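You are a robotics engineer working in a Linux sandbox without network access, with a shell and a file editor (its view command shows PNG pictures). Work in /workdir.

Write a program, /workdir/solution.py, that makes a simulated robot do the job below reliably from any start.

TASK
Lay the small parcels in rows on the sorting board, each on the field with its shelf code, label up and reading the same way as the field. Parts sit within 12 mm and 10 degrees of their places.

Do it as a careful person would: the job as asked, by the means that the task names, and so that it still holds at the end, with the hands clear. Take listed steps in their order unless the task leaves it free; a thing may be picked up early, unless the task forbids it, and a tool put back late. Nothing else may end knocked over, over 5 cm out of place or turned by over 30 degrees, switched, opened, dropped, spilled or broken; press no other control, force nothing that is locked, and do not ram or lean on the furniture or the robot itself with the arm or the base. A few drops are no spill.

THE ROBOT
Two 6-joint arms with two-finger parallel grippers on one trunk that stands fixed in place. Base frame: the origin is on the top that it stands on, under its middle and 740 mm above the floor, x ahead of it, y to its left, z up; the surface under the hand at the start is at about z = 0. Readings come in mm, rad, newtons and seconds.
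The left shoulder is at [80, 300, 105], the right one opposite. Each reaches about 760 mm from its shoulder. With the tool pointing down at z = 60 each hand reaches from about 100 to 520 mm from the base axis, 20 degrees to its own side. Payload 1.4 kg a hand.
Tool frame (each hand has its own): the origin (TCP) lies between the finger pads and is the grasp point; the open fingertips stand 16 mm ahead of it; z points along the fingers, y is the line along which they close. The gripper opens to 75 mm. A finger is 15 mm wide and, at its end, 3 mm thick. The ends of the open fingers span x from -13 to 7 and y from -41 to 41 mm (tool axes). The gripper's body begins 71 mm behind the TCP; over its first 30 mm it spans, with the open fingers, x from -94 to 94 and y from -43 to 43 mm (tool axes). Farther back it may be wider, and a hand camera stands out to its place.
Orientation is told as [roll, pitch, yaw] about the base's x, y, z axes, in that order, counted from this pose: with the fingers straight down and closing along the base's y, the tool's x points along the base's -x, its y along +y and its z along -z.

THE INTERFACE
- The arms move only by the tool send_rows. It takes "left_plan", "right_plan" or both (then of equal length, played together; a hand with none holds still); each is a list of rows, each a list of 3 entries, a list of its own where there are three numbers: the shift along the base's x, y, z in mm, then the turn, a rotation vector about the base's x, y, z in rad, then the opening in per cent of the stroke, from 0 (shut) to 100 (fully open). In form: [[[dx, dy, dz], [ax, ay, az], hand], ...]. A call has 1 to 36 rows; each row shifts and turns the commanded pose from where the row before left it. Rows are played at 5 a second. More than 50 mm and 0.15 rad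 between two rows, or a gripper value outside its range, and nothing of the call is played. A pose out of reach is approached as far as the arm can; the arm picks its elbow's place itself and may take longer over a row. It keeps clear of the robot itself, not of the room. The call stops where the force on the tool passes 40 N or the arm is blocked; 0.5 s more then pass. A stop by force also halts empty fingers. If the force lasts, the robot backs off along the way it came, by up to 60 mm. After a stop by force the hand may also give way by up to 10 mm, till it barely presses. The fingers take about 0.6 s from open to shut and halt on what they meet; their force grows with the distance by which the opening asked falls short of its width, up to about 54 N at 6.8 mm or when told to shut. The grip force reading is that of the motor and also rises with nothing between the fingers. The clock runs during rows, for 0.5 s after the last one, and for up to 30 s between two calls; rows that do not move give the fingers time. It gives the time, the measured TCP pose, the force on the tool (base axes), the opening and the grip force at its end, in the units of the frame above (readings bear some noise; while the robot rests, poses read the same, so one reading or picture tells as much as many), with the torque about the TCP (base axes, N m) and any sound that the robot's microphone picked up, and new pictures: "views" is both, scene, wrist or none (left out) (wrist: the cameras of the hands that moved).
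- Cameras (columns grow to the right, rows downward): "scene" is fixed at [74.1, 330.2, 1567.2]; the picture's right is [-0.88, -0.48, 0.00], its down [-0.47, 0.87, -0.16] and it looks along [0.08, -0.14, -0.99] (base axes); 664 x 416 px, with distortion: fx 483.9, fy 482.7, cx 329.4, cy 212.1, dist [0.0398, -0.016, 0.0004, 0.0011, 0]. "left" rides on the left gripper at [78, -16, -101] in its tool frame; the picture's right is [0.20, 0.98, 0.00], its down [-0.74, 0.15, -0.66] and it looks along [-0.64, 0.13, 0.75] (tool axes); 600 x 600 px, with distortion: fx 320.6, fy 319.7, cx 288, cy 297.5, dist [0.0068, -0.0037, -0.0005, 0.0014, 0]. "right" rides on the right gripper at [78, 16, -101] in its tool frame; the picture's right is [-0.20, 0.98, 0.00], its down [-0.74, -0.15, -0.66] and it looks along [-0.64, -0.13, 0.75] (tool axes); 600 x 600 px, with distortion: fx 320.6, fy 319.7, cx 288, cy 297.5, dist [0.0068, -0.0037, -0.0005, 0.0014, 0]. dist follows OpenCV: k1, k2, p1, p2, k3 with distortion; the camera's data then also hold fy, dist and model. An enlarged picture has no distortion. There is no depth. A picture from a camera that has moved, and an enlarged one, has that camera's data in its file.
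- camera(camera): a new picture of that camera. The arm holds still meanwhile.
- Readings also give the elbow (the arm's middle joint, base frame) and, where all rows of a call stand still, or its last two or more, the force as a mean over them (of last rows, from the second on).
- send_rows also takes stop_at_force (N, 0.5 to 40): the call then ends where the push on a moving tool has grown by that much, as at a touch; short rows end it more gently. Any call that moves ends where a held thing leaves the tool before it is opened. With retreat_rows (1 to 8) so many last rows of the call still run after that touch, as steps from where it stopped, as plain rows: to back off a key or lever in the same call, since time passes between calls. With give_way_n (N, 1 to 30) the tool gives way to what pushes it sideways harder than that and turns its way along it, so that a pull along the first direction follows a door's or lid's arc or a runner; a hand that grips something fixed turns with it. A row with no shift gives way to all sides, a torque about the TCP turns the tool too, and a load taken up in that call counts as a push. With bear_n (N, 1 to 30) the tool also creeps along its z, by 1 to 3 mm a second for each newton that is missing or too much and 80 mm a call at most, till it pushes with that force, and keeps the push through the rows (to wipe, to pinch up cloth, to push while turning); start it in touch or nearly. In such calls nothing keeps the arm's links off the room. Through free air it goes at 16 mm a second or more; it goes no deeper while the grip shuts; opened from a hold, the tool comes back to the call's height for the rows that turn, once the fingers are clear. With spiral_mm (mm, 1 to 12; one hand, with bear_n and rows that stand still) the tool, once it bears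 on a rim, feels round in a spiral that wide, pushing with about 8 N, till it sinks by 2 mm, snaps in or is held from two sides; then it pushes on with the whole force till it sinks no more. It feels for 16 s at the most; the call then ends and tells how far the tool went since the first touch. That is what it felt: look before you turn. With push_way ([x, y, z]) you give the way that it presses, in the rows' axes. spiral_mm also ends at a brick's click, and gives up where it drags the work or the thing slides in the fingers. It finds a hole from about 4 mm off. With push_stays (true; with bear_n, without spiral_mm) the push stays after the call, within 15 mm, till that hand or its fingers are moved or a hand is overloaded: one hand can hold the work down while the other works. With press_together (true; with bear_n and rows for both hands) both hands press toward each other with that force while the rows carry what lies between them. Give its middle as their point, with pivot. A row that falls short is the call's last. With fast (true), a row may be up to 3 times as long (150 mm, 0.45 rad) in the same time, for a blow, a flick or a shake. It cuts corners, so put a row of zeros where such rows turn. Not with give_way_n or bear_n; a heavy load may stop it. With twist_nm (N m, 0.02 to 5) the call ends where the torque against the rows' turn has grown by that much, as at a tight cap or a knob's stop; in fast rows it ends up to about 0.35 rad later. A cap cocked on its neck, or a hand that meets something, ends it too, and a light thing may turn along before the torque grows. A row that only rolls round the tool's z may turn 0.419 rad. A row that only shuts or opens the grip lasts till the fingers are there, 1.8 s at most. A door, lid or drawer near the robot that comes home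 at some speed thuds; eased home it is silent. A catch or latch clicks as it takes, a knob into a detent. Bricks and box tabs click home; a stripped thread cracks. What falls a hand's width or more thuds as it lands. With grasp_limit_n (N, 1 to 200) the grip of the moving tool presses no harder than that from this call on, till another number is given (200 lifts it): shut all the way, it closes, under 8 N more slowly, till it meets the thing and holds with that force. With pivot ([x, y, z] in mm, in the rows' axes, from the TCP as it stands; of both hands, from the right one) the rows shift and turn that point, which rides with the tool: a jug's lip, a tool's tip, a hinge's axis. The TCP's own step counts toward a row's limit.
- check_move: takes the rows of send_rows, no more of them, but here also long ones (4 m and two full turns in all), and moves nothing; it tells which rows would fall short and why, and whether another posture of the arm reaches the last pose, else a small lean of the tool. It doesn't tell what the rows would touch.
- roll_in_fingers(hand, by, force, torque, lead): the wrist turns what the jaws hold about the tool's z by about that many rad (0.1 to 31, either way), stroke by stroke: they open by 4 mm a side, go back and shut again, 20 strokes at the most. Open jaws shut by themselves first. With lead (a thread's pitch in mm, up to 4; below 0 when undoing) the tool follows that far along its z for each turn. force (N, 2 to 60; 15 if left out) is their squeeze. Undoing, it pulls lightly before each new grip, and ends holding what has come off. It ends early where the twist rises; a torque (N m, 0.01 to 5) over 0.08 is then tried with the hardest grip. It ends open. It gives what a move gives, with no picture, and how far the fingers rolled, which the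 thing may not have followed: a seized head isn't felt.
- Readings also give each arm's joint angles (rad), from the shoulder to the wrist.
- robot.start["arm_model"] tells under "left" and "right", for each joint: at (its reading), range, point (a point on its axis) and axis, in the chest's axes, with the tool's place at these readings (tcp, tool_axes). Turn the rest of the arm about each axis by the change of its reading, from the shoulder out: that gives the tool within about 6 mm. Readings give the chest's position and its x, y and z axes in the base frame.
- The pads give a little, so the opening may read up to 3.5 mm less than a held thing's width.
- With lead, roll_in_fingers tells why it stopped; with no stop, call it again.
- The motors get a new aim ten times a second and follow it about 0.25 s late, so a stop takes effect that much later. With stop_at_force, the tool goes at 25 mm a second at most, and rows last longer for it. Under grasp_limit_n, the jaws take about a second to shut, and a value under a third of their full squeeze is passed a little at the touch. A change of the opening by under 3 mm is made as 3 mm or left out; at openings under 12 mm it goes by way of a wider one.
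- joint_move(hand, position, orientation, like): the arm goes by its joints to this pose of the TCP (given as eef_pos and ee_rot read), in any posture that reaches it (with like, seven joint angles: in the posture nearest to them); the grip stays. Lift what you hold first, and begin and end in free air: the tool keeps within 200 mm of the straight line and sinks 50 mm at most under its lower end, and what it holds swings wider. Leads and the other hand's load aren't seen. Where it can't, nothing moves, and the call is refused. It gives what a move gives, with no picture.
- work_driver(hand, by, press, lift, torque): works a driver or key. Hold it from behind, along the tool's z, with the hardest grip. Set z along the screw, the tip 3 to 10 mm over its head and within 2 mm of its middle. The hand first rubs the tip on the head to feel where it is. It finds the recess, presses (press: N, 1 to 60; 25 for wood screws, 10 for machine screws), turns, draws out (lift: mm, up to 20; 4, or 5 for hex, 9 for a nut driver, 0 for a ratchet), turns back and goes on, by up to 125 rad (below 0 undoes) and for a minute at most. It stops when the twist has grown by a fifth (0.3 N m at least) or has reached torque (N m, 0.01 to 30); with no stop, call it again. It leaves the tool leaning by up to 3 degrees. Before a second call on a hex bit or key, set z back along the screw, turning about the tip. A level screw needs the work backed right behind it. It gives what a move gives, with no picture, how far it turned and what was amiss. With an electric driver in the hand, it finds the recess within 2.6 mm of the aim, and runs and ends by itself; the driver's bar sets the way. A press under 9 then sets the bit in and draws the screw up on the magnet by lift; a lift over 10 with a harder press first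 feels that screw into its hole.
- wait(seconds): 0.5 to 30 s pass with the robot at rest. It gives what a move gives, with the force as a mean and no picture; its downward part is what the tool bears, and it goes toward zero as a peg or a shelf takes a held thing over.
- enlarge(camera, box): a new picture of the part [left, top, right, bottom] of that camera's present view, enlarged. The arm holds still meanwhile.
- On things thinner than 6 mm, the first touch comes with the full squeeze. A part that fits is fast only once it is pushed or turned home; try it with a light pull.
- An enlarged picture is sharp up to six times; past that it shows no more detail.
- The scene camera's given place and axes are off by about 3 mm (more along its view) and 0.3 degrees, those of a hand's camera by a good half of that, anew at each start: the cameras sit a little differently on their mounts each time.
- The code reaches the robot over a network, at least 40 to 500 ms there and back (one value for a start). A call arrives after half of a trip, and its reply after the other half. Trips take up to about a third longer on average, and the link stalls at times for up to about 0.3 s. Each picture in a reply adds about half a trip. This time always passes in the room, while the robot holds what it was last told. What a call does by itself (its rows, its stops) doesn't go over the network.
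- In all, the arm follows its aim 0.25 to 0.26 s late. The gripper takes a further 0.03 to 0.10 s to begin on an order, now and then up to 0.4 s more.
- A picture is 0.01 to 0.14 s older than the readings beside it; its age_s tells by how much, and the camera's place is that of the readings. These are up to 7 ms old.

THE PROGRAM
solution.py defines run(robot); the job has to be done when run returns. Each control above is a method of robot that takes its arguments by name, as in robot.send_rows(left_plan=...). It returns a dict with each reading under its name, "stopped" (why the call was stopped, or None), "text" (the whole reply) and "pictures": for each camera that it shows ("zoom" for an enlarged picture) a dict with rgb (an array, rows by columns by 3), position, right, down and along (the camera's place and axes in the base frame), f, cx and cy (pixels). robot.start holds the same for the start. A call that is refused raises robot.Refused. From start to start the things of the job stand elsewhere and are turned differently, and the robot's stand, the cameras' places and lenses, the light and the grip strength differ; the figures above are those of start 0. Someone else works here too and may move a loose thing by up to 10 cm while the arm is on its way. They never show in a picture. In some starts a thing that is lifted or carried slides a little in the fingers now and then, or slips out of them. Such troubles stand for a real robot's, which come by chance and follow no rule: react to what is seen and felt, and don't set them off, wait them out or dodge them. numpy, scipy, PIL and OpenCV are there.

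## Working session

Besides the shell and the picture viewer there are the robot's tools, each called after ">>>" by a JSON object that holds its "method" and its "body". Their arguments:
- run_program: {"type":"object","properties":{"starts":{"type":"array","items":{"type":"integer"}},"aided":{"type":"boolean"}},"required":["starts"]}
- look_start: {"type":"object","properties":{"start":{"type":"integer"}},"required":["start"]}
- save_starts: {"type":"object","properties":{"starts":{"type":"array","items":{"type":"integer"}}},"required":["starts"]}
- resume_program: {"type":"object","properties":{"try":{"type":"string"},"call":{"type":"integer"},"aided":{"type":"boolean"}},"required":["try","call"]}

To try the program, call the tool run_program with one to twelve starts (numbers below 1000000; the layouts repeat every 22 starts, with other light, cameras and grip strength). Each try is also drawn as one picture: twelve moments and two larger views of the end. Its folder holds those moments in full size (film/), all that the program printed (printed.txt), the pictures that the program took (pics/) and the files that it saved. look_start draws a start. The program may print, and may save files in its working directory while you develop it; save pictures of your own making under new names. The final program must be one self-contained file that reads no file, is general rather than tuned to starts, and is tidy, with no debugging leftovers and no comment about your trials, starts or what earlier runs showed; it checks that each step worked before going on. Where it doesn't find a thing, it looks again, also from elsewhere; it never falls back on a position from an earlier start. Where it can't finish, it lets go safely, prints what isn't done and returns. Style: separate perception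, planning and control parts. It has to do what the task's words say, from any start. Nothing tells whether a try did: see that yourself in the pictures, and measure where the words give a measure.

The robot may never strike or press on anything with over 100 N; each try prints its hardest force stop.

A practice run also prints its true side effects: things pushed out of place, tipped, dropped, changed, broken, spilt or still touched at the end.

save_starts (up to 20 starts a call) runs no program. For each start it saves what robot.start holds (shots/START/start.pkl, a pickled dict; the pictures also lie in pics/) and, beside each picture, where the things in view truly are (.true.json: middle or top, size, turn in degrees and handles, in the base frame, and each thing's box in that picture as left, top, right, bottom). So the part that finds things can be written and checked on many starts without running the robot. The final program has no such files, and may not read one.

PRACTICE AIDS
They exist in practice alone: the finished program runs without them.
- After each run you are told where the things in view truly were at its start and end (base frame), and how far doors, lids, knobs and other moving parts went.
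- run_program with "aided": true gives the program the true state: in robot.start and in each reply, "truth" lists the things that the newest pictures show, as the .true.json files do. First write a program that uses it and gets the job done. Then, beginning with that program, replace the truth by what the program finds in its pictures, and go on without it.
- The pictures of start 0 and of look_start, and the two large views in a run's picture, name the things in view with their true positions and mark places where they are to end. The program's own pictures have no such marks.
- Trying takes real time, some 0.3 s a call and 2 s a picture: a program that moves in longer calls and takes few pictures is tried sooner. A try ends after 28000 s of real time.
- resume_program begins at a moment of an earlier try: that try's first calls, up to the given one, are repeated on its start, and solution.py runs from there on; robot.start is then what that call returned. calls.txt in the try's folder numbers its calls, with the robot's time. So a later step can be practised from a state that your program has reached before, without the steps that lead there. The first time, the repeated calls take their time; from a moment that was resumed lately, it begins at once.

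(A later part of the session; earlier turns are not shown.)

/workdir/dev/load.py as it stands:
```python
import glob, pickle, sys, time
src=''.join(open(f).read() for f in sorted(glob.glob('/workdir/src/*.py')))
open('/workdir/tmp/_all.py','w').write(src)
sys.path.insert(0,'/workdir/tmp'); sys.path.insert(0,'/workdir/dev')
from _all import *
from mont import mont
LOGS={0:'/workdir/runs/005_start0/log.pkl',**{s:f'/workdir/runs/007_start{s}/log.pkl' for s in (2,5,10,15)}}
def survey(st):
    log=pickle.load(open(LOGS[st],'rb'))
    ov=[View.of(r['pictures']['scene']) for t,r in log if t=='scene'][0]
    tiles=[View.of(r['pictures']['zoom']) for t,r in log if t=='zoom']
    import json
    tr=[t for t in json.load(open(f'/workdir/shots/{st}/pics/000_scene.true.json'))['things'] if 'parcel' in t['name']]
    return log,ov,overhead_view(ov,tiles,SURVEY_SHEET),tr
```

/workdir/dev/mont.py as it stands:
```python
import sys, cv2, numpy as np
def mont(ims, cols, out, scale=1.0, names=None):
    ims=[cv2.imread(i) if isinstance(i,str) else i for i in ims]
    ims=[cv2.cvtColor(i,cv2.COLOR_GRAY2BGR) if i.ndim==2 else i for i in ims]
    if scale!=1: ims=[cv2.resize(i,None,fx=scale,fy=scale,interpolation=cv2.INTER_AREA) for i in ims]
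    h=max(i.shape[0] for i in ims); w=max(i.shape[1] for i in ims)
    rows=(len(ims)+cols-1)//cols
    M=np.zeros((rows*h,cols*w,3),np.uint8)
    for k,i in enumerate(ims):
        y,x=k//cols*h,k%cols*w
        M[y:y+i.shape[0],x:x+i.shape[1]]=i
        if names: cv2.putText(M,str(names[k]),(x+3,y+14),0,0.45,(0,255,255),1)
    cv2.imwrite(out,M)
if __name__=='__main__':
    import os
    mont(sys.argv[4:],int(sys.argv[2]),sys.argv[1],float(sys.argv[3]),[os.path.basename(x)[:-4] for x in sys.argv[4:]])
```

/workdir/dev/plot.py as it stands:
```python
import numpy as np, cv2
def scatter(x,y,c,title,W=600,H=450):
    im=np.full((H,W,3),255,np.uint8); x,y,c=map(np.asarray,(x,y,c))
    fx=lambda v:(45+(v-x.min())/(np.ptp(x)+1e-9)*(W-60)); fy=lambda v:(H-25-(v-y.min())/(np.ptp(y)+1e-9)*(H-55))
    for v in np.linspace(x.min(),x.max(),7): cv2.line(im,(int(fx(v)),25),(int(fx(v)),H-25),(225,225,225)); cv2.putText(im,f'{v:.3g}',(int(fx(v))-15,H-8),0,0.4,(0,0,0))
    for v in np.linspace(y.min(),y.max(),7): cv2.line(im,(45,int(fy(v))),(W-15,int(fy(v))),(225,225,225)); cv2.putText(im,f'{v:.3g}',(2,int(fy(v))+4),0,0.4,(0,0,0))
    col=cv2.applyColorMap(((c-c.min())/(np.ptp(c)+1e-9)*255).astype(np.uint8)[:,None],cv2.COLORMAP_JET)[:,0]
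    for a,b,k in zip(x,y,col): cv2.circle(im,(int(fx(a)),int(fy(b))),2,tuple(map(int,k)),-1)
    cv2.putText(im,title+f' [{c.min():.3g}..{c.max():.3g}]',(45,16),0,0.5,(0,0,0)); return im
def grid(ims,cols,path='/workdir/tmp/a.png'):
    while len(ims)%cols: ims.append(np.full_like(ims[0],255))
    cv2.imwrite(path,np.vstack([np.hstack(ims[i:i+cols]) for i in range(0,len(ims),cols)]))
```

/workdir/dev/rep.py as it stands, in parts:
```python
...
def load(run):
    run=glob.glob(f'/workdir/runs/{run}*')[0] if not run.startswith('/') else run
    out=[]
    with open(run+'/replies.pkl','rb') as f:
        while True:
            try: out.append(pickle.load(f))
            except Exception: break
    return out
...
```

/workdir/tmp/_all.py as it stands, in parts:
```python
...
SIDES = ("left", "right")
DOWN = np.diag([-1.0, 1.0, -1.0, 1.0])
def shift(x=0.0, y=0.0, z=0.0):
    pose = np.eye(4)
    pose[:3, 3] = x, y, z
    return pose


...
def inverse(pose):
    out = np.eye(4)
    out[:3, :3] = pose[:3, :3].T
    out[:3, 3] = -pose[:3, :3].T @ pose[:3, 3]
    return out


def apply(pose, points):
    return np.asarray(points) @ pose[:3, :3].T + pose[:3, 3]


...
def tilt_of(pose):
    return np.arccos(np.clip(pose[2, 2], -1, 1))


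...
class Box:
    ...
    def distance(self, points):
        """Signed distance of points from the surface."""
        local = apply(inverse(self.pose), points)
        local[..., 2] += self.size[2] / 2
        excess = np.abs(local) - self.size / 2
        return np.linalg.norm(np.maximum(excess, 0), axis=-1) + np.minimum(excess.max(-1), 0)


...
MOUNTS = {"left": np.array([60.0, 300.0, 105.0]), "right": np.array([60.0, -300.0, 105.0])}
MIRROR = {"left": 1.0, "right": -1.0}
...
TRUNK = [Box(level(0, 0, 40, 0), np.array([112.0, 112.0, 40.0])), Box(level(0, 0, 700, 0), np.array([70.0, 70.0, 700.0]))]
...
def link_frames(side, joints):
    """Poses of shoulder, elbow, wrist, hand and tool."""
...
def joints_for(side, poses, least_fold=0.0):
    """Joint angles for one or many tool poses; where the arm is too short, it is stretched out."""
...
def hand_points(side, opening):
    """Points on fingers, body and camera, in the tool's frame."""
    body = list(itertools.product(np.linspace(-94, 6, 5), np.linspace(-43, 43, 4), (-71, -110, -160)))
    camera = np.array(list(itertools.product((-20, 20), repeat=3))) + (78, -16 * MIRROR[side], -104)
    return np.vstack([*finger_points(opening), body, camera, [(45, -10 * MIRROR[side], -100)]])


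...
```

View /workdir/tmp/a.png

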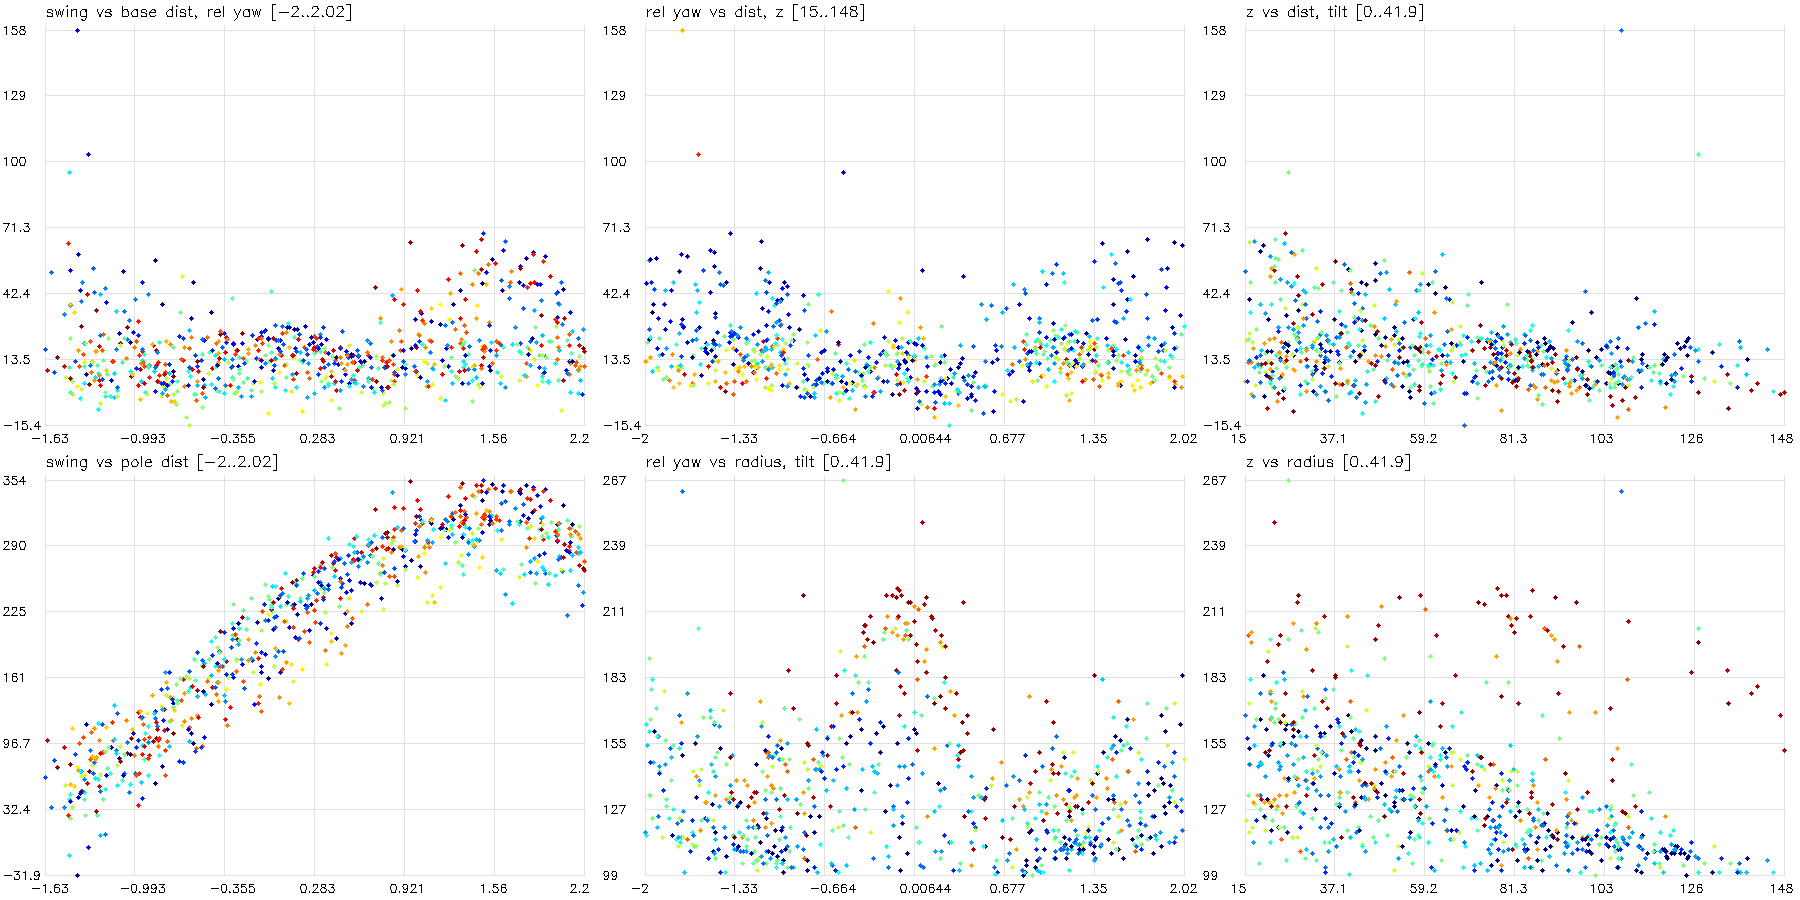

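```bash
cd /workdir; cat > dev/t_guard3.py <<'E'
import sys,pickle,re; sys.path.insert(0,'/workdir/dev')
from load import *
from plot import *
from scipy.optimize import least_squares
bound,free=pickle.load(open('/workdir/tmp/guard.pkl','rb'))
def prep(items):
    P=[];Q=[];F=[];H=[]
    for it in items:
        side,p=it[:2]
        q=joints_for(side,p); pts=apply(p,hand_points(side,70))
        fr=link_frames(side,q)
        P.append(pts-MOUNTS[side]*(1,1,0)); Q.append(apply(inverse(fr[0]),pts)); F.append([b.distance(pts).min() for b in TRUNK]); H.append((MIRROR[side],q[0]*MIRROR[side],q[5]*MIRROR[side],p[2,3],np.degrees(tilt_of(p@DOWN)),q[2]))
    return map(np.array,(P,Q,F,H))
P,Q,F,H=prep(bound); P2,Q2,F2,H2=prep(free)
keep=F.min(1)>25; print('near pole',(~keep).sum(), F[~keep].round(0).tolist())
P,Q,F,H=P[keep],Q[keep],F[keep],H[keep]
def box(pts,c,h):
    e=np.abs(pts-c)-h; return np.linalg.norm(np.maximum(e,0),axis=-1)+np.minimum(e.max(-1),0)
def parts(v,P,Q):
    plate=box(P,np.array([v[0],0,0]),np.abs(v[1:4])).min(1)-v[4]
    e=np.stack([np.hypot(P[...,0],P[...,1])-v[5],P[...,2]-v[6]],-1); col=(np.linalg.norm(np.maximum(e,0),axis=-1)+np.minimum(e.max(-1),0)).min(1)-v[7]
    arm=box(Q,np.array([v[8],0,130]),np.array([v[9],v[10],130+v[11]])).min(1)-v[12]
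    return np.stack([plate,col,arm],1)
v0=np.array([0,38,102,22,15, 45,120,10, 0,20,25,10,25.])
def res(v): return np.r_[parts(v,P,Q).min(1),np.minimum(parts(v,P2,Q2).min(1),0),0.05*(v-v0)]
r=least_squares(res,v0,loss='soft_l1',f_scale=3); print(r.x.round(1))
d=parts(r.x,P,Q); print(np.percentile(d.min(1),[0,1,5,25,50,75,95,99,100]).round(1),np.bincount(d.argmin(1)))
k=d.argmin(1)
grid([scatter(H[:,1],d.min(1),k,'swing, part'),scatter(H[:,2],d.min(1),k,'roll'),scatter(H[:,3],d.min(1),k,'z'),scatter(H[:,4],d.min(1),k,'tilt'),scatter(H[:,5],d.min(1),k,'elbow')],3)
print('free near pole',np.sort(F2.min(1))[:20].round())
E
python3 dev/t_guard3.py
```

```text
near pole 6 [[87.0, -5.0], [65.0, 7.0], [28.0, 8.0], [23.0, 24.0], [63.0, -32.0], [-9.0, -13.0]]
[  1.9  40.7 117.6  66.4  -6.6  47.7 122.3   0.3  41.1   4.4  61.5  80.
  -3.4]
[-12.9  -6.1  -2.5  -0.7  -0.3   1.    4.4   6.6  12.5] [146  33 571]
free near pole [31. 36. 37. 41. 44. 66. 66. 71. 73. 74. 74. 77. 82. 84. 85. 88. 89. 90.
 92. 93.]
```

View /workdir/tmp/a.png

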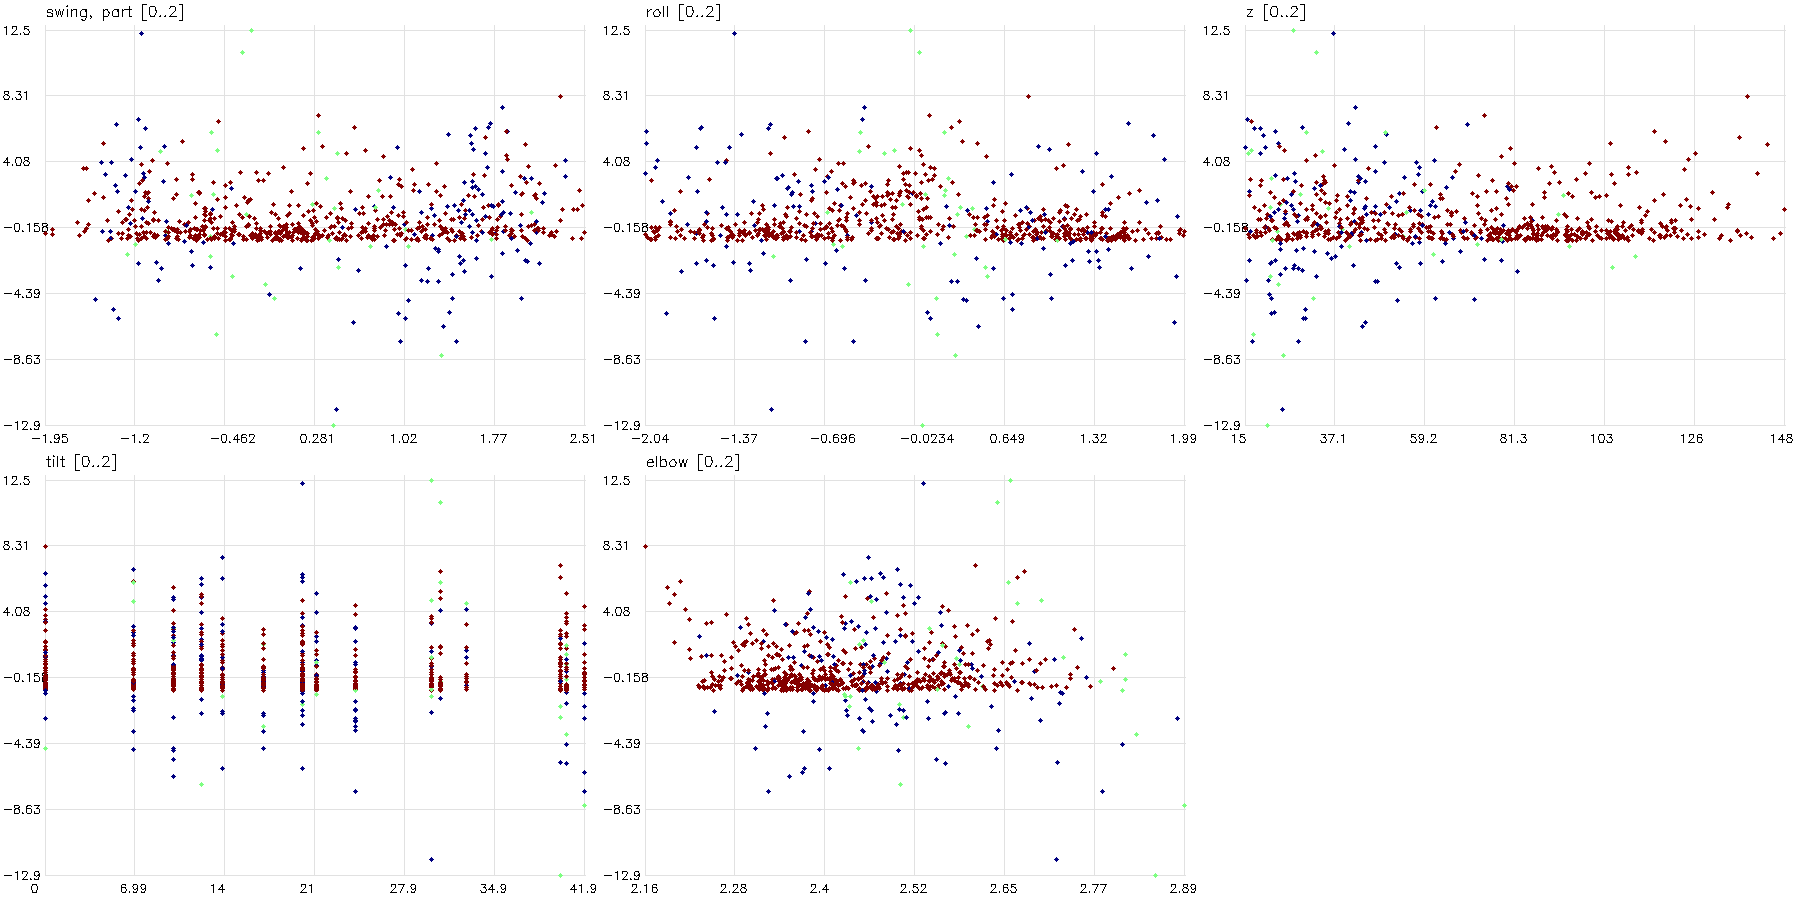

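```bash
cd /workdir; cat > dev/t_guard3.py <<'E'
import sys,pickle,re; sys.path.insert(0,'/workdir/dev')
from load import *
from plot import *
from scipy.optimize import least_squares
bound,free=pickle.load(open('/workdir/tmp/guard.pkl','rb'))
def prep(items):
    P=[];Q=[];F=[];H=[]
    for it in items:
        side,p=it[:2]
        q=joints_for(side,p); pts=apply(p,hand_points(side,70))
        fr=link_frames(side,q)
        P.append(pts-MOUNTS[side]*(1,1,0)); Q.append(apply(inverse(fr[0]),pts)); F.append([b.distance(pts).min() for b in TRUNK]); H.append((MIRROR[side],q[0]*MIRROR[side],q[5]*MIRROR[side],p[2,3],np.degrees(tilt_of(p@DOWN)),q[2]))
    return map(np.array,(P,Q,F,H))
P,Q,F,H=prep(bound); P2,Q2,F2,H2=prep(free)
keep=F.min(1)>25
P,Q,F,H=P[keep],Q[keep],F[keep],H[keep]
def box(pts,c,h):
    e=np.abs(pts-c)-h; return np.linalg.norm(np.maximum(e,0),axis=-1)+np.minimum(e.max(-1),0)
def parts(v,P,Q,full=False):
    plate=box(P,np.array([0,0,0]),np.abs(v[0:3]))-20
    col=box(P,np.zeros(3),np.array([0,0,v[3]]))-v[4]
    arm=box(Q,np.array([0,0,130]),np.array([0,0,130+v[5]]))-v[6]
    d=np.stack([plate,col,arm],1)
    return d if full else d.min(2)
v0=np.array([30,100,22, 100,55, 0,50.])
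def res(v): return np.r_[parts(v,P,Q).min(1),np.minimum(parts(v,P2,Q2).min(1),0),0.05*(v-v0)]
r=least_squares(res,v0,loss='soft_l1',f_scale=3); print(r.x.round(1))
d=parts(r.x,P,Q); print(np.percentile(d.min(1),[0,1,5,25,50,75,95,99,100]).round(1),np.bincount(d.argmin(1)))
k=d.argmin(1)
pt=parts(r.x,P,Q,True).min(1).argmin(1); hp=hand_points('left',70)
for i in np.unique(pt): print(hp[i].round(), (pt==i).sum(), np.percentile(d.min(1)[pt==i],[10,50,90]).round())
grid([scatter(H[:,1],d.min(1),k,'swing, part'),scatter(H[:,2],d.min(1),k,'roll'),scatter(H[:,3],d.min(1),k,'z'),scatter(H[:,4],d.min(1),k,'tilt'),scatter(H[:,5],d.min(1),k,'elbow')],3)
E
python3 dev/t_guard3.py
```

```text
[ 20.5  93.3  46.  100.   42.   18.9  40.9]
[-21.9 -18.1 -11.9  -3.    0.9   4.1   7.6   9.8  13.4] [192   0 558]
[-13.  35.  16.] 5 [-3. -1.  2.]
[-13.  38.  16.] 16 [-6.  1.  4.]
[ 7. 35. 16.] 10 [-6. -1.  2.]
[ 7. 38. 16.] 38 [-1.  4.  8.]
[-25.  40.   1.] 2 [4. 4. 5.]
[-9. 40.  1.] 2 [1. 2. 4.]
[ 7. 40.  1.] 23 [-0.  2.  7.]
[-37.  43. -14.] 8 [5. 7. 9.]
[-22.  43. -14.] 1 [6. 6. 6.]
[ -7.  43. -14.] 3 [-1. -0.  7.]
[  8.  35. -14.] 3 [-4.  0.  2.]
[  8.  43. -14.] 21 [0. 3. 6.]
[-49.  47. -29.] 1 [4. 4. 4.]
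[  8.  35. -29.] 1 [-1. -1. -1.]
[  8.  47. -29.] 6 [-1.  2.  5.]
[-62.  60. -46.] 3 [-1.  3.  4.]
[-44.  60. -46.] 10 [1. 3. 8.]
[-27.  60. -46.] 9 [-0.  3.  4.]
[-10.  60. -46.] 10 [2. 6. 8.]
[  8.  35. -46.] 1 [0. 0. 0.]
[  8.  60. -46.] 53 [-2.  3.  6.]
[-78.  62. -66.] 2 [10. 10. 11.]
[-56.  62. -66.] 3 [0. 2. 2.]
[-35.  62. -66.] 5 [1. 2. 3.]
[-14.  62. -66.] 8 [-1.  1.  3.]
[  8.  62. -66.] 26 [-6. -1.  4.]
[-13. -35.  16.] 5 [-5. -0.  5.]
[-13. -38.  16.] 12 [-4.  2.  5.]
[  7. -35.  16.] 7 [-2.  1.  4.]
[  7. -38.  16.] 40 [-1.  3.  7.]
[-25. -40.   1.] 11 [4. 6. 8.]
[ -9. -40.   1.] 3 [-1.  3.  5.]
[  7. -35.   1.] 1 [-7. -7. -7.]
[  7. -40.   1.] 14 [-2.  3.  5.]
[-37. -43. -14.] 7 [-2.  4.  9.]
[-22. -43. -14.] 2 [4. 5. 6.]
[ -7. -43. -14.] 3 [2. 7. 8.]
[  8. -35. -14.] 1 [1. 1. 1.]
[  8. -43. -14.] 19 [-1.  2.  7.]
[-49. -47. -29.] 2 [4. 4. 5.]
[-30. -47. -29.] 1 [0. 0. 0.]
[-11. -47. -29.] 2 [1. 1. 2.]
[  8. -47. -29.] 6 [2. 3. 5.]
[-62. -60. -46.] 6 [-3.  6.  7.]
[-44. -60. -46.] 6 [2. 5. 7.]
[-27. -60. -46.] 10 [-3.  2.  7.]
[-10. -60. -46.] 15 [-2.  4.  8.]
[  8. -60. -46.] 44 [-2.  3.  6.]
[-35. -62. -66.] 1 [8. 8. 8.]
[-14. -62. -66.] 6 [-4.  1.  2.]
[  8. -35. -66.] 1 [-2. -2. -2.]
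[  8. -62. -66.] 33 [-5. -2.  3.]
[ -44.  -43. -110.] 1 [-10. -10. -10.]
[   6.   43. -110.] 2 [-20. -17. -14.]
[   6.   43. -160.] 1 [-9. -9. -9.]
[  58.  -36. -124.] 2 [-11. -10. -10.]
[ 58. -36. -84.] 13 [-10.  -4.  -1.]
[  58.    4. -124.] 2 [-11. -10.  -9.]
[ 58.   4. -84.] 8 [-13.  -5.  -0.]
[  98.  -36. -124.] 14 [-12.  -3.   3.]
[ 98. -36. -84.] 77 [-17.  -5.   3.]
[  98.    4. -124.] 34 [-11.  -5.   4.]
[ 98.   4. -84.] 68 [-14.  -6.   6.]
```

View /workdir/tmp/a.png

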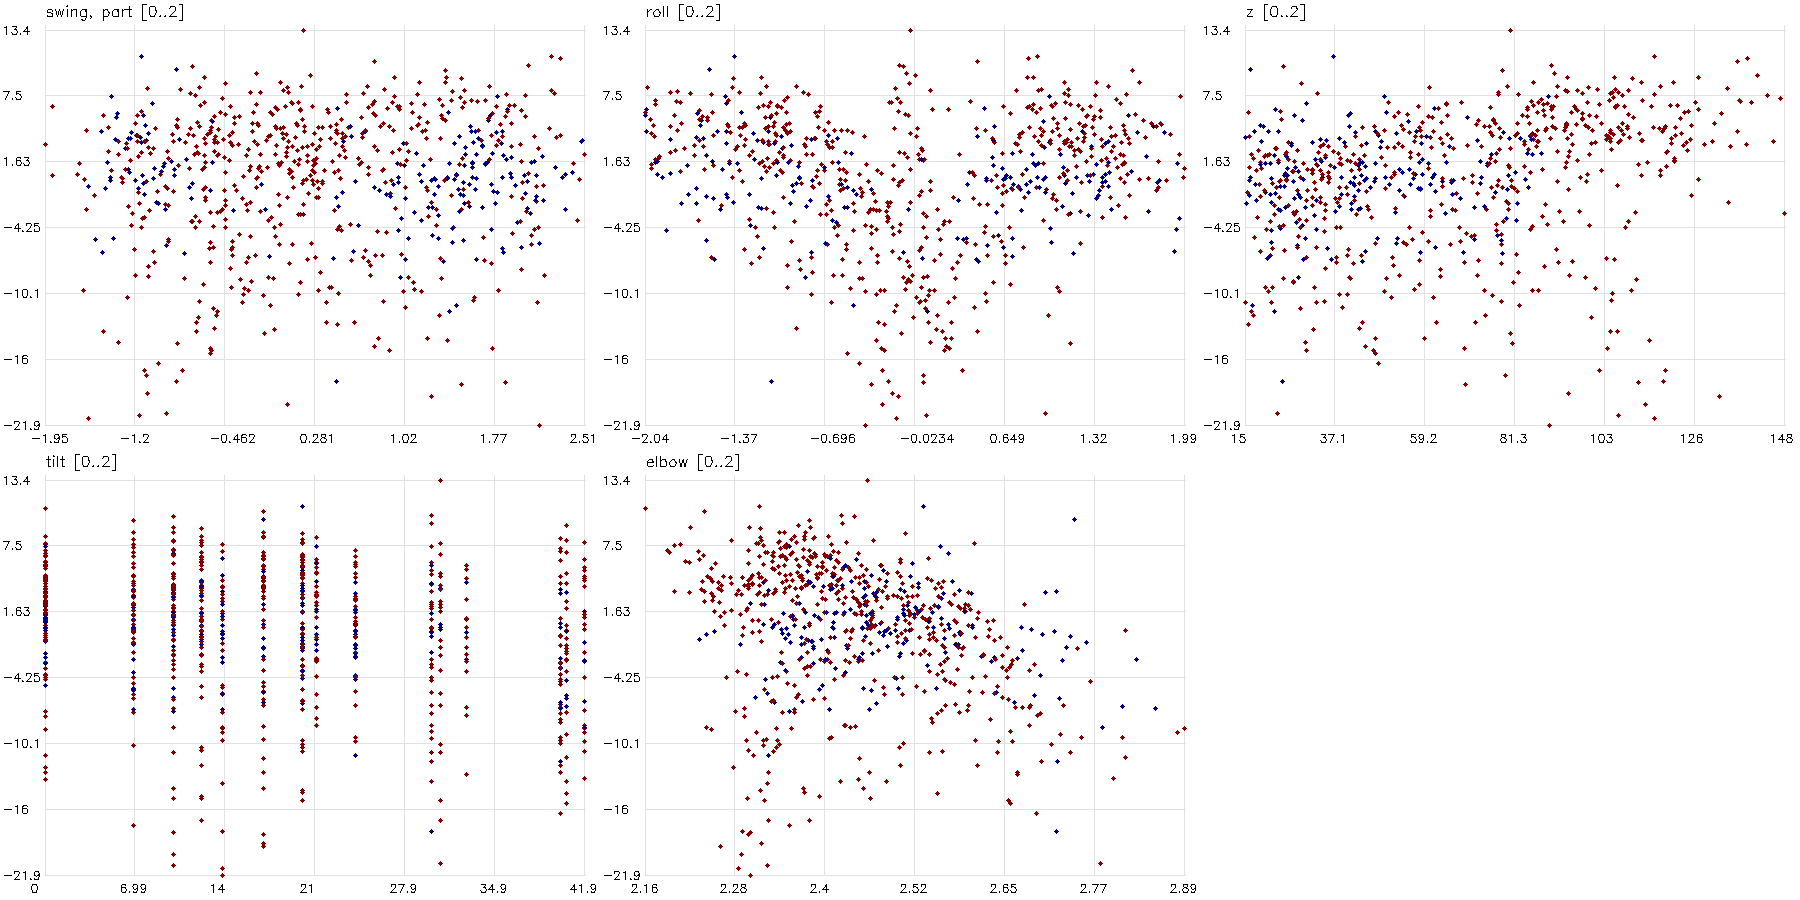

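```bash
cd /workdir; cat > dev/t_guard4.py <<'E'
import sys,pickle,re,glob; sys.path.insert(0,'/workdir/dev')
from load import *
from rep import load as lo
def box(pts,c,h):
    e=np.abs(pts-c)-h; return np.linalg.norm(np.maximum(e,0),axis=-1)+np.minimum(e.max(-1),0)
def guard(side,p,w):
    q=joints_for(side,p); pts=apply(p,hand_points(side,w)); fr=link_frames(side,q)
    return box(pts-MOUNTS[side]*(1,1,0),0,np.array([20.5,93.3,46])).min()-20, box(apply(inverse(fr[0]),pts),np.array([0,0,130]),np.array([0,0,149])).min()-41, min(b.distance(pts).min() for b in TRUNK)
for run in sorted(glob.glob('/workdir/runs/009_*')):
    log=lo(run); low=[]
    for i,(n,k,r) in enumerate(log):
        if n!='send_rows': continue
        for side in SIDES:
            if side+'_plan' not in k: continue
            pose=shift(*r[side+'_eef_pos']); pose[:3,:3]=Rotation.from_euler('xyz',r[side+'_ee_rot']).as_matrix(); pose=pose@DOWN
            g=np.round(guard(side,pose,r[side+'_gripper_width']))
            if any('out of reach' in key for key in r): print(run[-7:],i,side,g,pose[:3,3].round(),np.round(r[side+'_joint angles'],2),[v for key,v in r.items() if 'out of reach' in key][0][:70])
            else: low.append((g.min(),i))
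    print(run, sorted(low)[:5])
E
python3 dev/t_guard4.py
```

```text
/workdir/runs/009_start1 [(np.float64(9.0), 322), (np.float64(9.0), 323), (np.float64(9.0), 324), (np.float64(13.0), 13), (np.float64(29.0), 321)]
/workdir/runs/009_start10 [(np.float64(14.0), 165), (np.float64(14.0), 166), (np.float64(16.0), 99), (np.float64(16.0), 100), (np.float64(22.0), 164)]
start11 325 right [ 58.  19. 321.] [ 179. -420.   89.] [-1.19 -0.57  0.    2.41  1.26  1.41  1.95] row 4 (row 4: the arm would meet the robot's body; short by 14.0 mm an
start11 373 right [ 59.  19. 320.] [ 180. -418.   88.] [-1.18 -0.57  0.    2.41  1.26  1.41  1.96] row 4 (row 4: the arm would meet the robot's body; short by 15.0 mm an
start11 403 right [ 57.  18. 321.] [ 179. -420.   87.] [-1.2  -0.57  0.    2.42  1.25  1.41  1.94] row 4 (row 4: the arm would meet the robot's body; short by 12.0 mm an
start11 433 right [ 59.  19. 322.] [ 179. -420.   89.] [-1.2  -0.57  0.    2.41  1.26  1.41  1.94] row 4 (row 4: the arm would meet the robot's body; short by 15.0 mm an
start11 463 right [ 58.  19. 321.] [ 179. -420.   88.] [-1.2  -0.56  0.    2.41  1.26  1.41  1.94] row 4 (row 4: the arm would meet the robot's body; short by 14.0 mm an
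/workdir/runs/009_start11 [(np.float64(8.0), 128), (np.float64(8.0), 129), (np.float64(19.0), 127), (np.float64(20.0), 142), (np.float64(20.0), 143)]
/workdir/runs/009_start12 [(np.float64(5.0), 66), (np.float64(6.0), 68), (np.float64(6.0), 70), (np.float64(7.0), 64), (np.float64(12.0), 285)]
/workdir/runs/009_start15 [(np.float64(-9.0), 16), (np.float64(-9.0), 17), (np.float64(-1.0), 15), (np.float64(7.0), 13), (np.float64(23.0), 11)]
_start2 99 right [ 49.  20. 311.] [  77. -479.  108.] [-0.92 -0.66  0.    2.44  1.24  1.92 -1.94] row 3 (row 3: the arm would meet the robot's body; short by 20.0 mm an
_start2 123 right [ 55.  -0. 270.] [ 240. -348.   59.] [-0.29 -0.44  0.    2.42  0.86  1.48 -0.23] row 4 (row 4: the arm would meet the robot's body; short by 5.0 mm and
_start2 336 right [ 48.  21. 312.] [  79. -480.  107.] [-0.91 -0.65  0.    2.44  1.23  1.92 -1.94] row 3 (row 3: the arm would meet the robot's body; short by 19.0 mm an
_start2 360 right [ 59.   5. 265.] [ 251. -344.   78.] [-0.28 -0.56  0.    2.43  0.83  1.46 -0.19] row 1 (row 1: the arm would meet the robot's body; short by 6.0 mm and
_start2 382 right [ 48.  20. 311.] [  79. -479.  107.] [-0.91 -0.66  0.    2.44  1.24  1.92 -1.94] row 3 (row 3: the arm would meet the robot's body; short by 19.0 mm an
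_start2 424 right [ 48.  20. 312.] [  79. -479.  107.] [-0.9  -0.65  0.    2.44  1.24  1.92 -1.93] row 3 (row 3: the arm would meet the robot's body; short by 19.0 mm an
_start2 442 right [ 49.  21. 311.] [  77. -479.  108.] [-0.92 -0.66  0.    2.44  1.24  1.92 -1.95] row 3 (row 3: the arm would meet the robot's body; short by 21.0 mm an
/workdir/runs/009_start2 [(np.float64(2.0), 211), (np.float64(4.0), 209), (np.float64(5.0), 359), (np.float64(6.0), 122), (np.float64(6.0), 147)]
/workdir/runs/009_start22 [(np.float64(20.0), 260), (np.float64(21.0), 261), (np.float64(22.0), 153), (np.float64(23.0), 154), (np.float64(23.0), 259)]
/workdir/runs/009_start5 [(np.float64(1.0), 147), (np.float64(2.0), 149), (np.float64(5.0), 87), (np.float64(5.0), 88), (np.float64(11.0), 145)]
```

```bash
cd /workdir; cat > dev/t_guard5.py <<'E'
import sys,pickle,re,glob; sys.path.insert(0,'/workdir/dev')
from load import *
from plot import *
from rep import load as lo
from scipy.optimize import least_squares
import os
bound,free=pickle.load(open('/workdir/tmp/guard.pkl','rb'))
if not os.path.exists('/workdir/tmp/guard_real.pkl'):
    rb,rf=[],[]
    for run in sorted(glob.glob('/workdir/runs/009_*')):
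        for i,(n,k,r) in enumerate(lo(run)):
            if n!='send_rows': continue
            for side in SIDES:
                if side+'_plan' not in k: continue
                pose=shift(*r[side+'_eef_pos']); pose[:3,:3]=Rotation.from_euler('xyz',r[side+'_ee_rot']).as_matrix(); pose=pose@DOWN
                if any('out of reach' in key for key in r): rb.append((side,pose))
                elif np.hypot(*(pose[:2,3]-MOUNTS[side][:2]))<250 and r[side+'_gripper_width']>60: rf.append((side,pose))
    pickle.dump((rb,rf),open('/workdir/tmp/guard_real.pkl','wb'))
rb,rf=pickle.load(open('/workdir/tmp/guard_real.pkl','rb'))
bound=[b for b in bound if min(t.distance(apply(b[1],hand_points(b[0],70))).min() for t in TRUNK)>25]
def prep(items):
    P=[];Q=[];H=[]
    for it in items:
        side,p=it[:2]; q=joints_for(side,p); fr=link_frames(side,q); M=np.diag([1,MIRROR[side],1,1.])
        P.append(shift(*-MOUNTS[side]*(1,1,0))@p@M); Q.append(inverse(fr[0])@p@M); H.append((MIRROR[side],q[0]*MIRROR[side],q[5]*MIRROR[side],p[2,3],np.degrees(tilt_of(p@DOWN)),q[2]))
    return [np.array(a) for a in (P,Q,H)]
B=prep(bound+rb); Fr=prep(free+rf)
def box(pts,c,h):
    e=np.abs(pts-c)-h; return np.linalg.norm(np.maximum(e,0),axis=-1)+np.minimum(e.max(-1),0)
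sym=np.array([[0,37,10,5],[-30,42,-14,5],[0,50,-50,12],[-35,55,-55,10],[-80,60,-75,15],[-60,20,-120,30]],float); asym=np.array([[80,-16,-100,22],[70,-16,-120,20]],float)
v0=np.r_[20,93,46,20, 0,41,41,sym.ravel(),asym.ravel()]
def spheres(v):
    s=v[7:7+sym.size].reshape(-1,4); return np.vstack([s,s*(1,-1,1,1),v[7+sym.size:].reshape(-1,4)])
def parts(v,D):
    s=spheres(v); P,Q=[s[:,:3]@T[:,:3,:3].transpose(0,2,1)+T[:,None,:3,3] for T in D[:2]]
    plate=box(P,0,np.abs(v[0:3]))-20-s[:,3]
    arm=box(Q,np.array([0,0,130]),np.array([0,0,130+v[3]]))-41-s[:,3]
    return np.stack([plate,arm],1)
def res(v): return np.r_[parts(v,B).min((1,2)),np.minimum(parts(v,Fr).min((1,2)),0),0.08*(v-v0)]
r=least_squares(res,v0,loss='soft_l1',f_scale=4); print(r.x[:7].round(1)); print(spheres(r.x).round())
D=parts(r.x,B); d=D.min((1,2)); print(np.percentile(d,[0,1,5,25,50,75,95,99,100]).round(1)); print(d[-len(rb):].round()); print(np.bincount(D.min(1).argmin(1)))
print(np.sort(parts(r.x,Fr).min((1,2)))[:20].round())
H=B[2];k=D.min(1).argmin(1)
grid([scatter(H[:,1],d,k,'swing, part'),scatter(H[:,2],d,k,'roll'),scatter(H[:,3],d,k,'z'),scatter(H[:,4],d,k,'tilt'),scatter(H[:,5],d,k,'elbow')],3)
E
python3 dev/t_guard5.py
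```

```text
[13.6 82.6 52.2 -0.7  0.  41.  41. ]
[[   3.   40.   -2.   14.]
 [ -27.   27.  -32.   34.]
 [  -2.   52.  -60.   21.]
 [ -50.   37.  -67.   37.]
 [ -88.   70.  -63.    7.]
 [ -60.   20. -120.   30.]
 [   3.  -40.   -2.   14.]
 [ -27.  -27.  -32.   34.]
 [  -2.  -52.  -60.   21.]
 [ -50.  -37.  -67.   37.]
 [ -88.  -70.  -63.    7.]
 [ -60.  -20. -120.   30.]
 [  86.  -19. -121.   19.]
 [  71.  -18. -107.   21.]]
[-10.6  -6.9  -4.6  -1.6   0.1   2.3   4.6   6.1  11.6]
[-0. -0. -1.  0. -0.  0.  0.  1.  0.  0.  0.  1.]
[107  33 116  28   7   0  92  27 112  24  11   0 175  30]
[-8. -7. -6. -5. -5. -5. -5. -5. -4. -4. -3. -3. -3. -3. -3. -3. -3. -3.
 -3. -3.]
```

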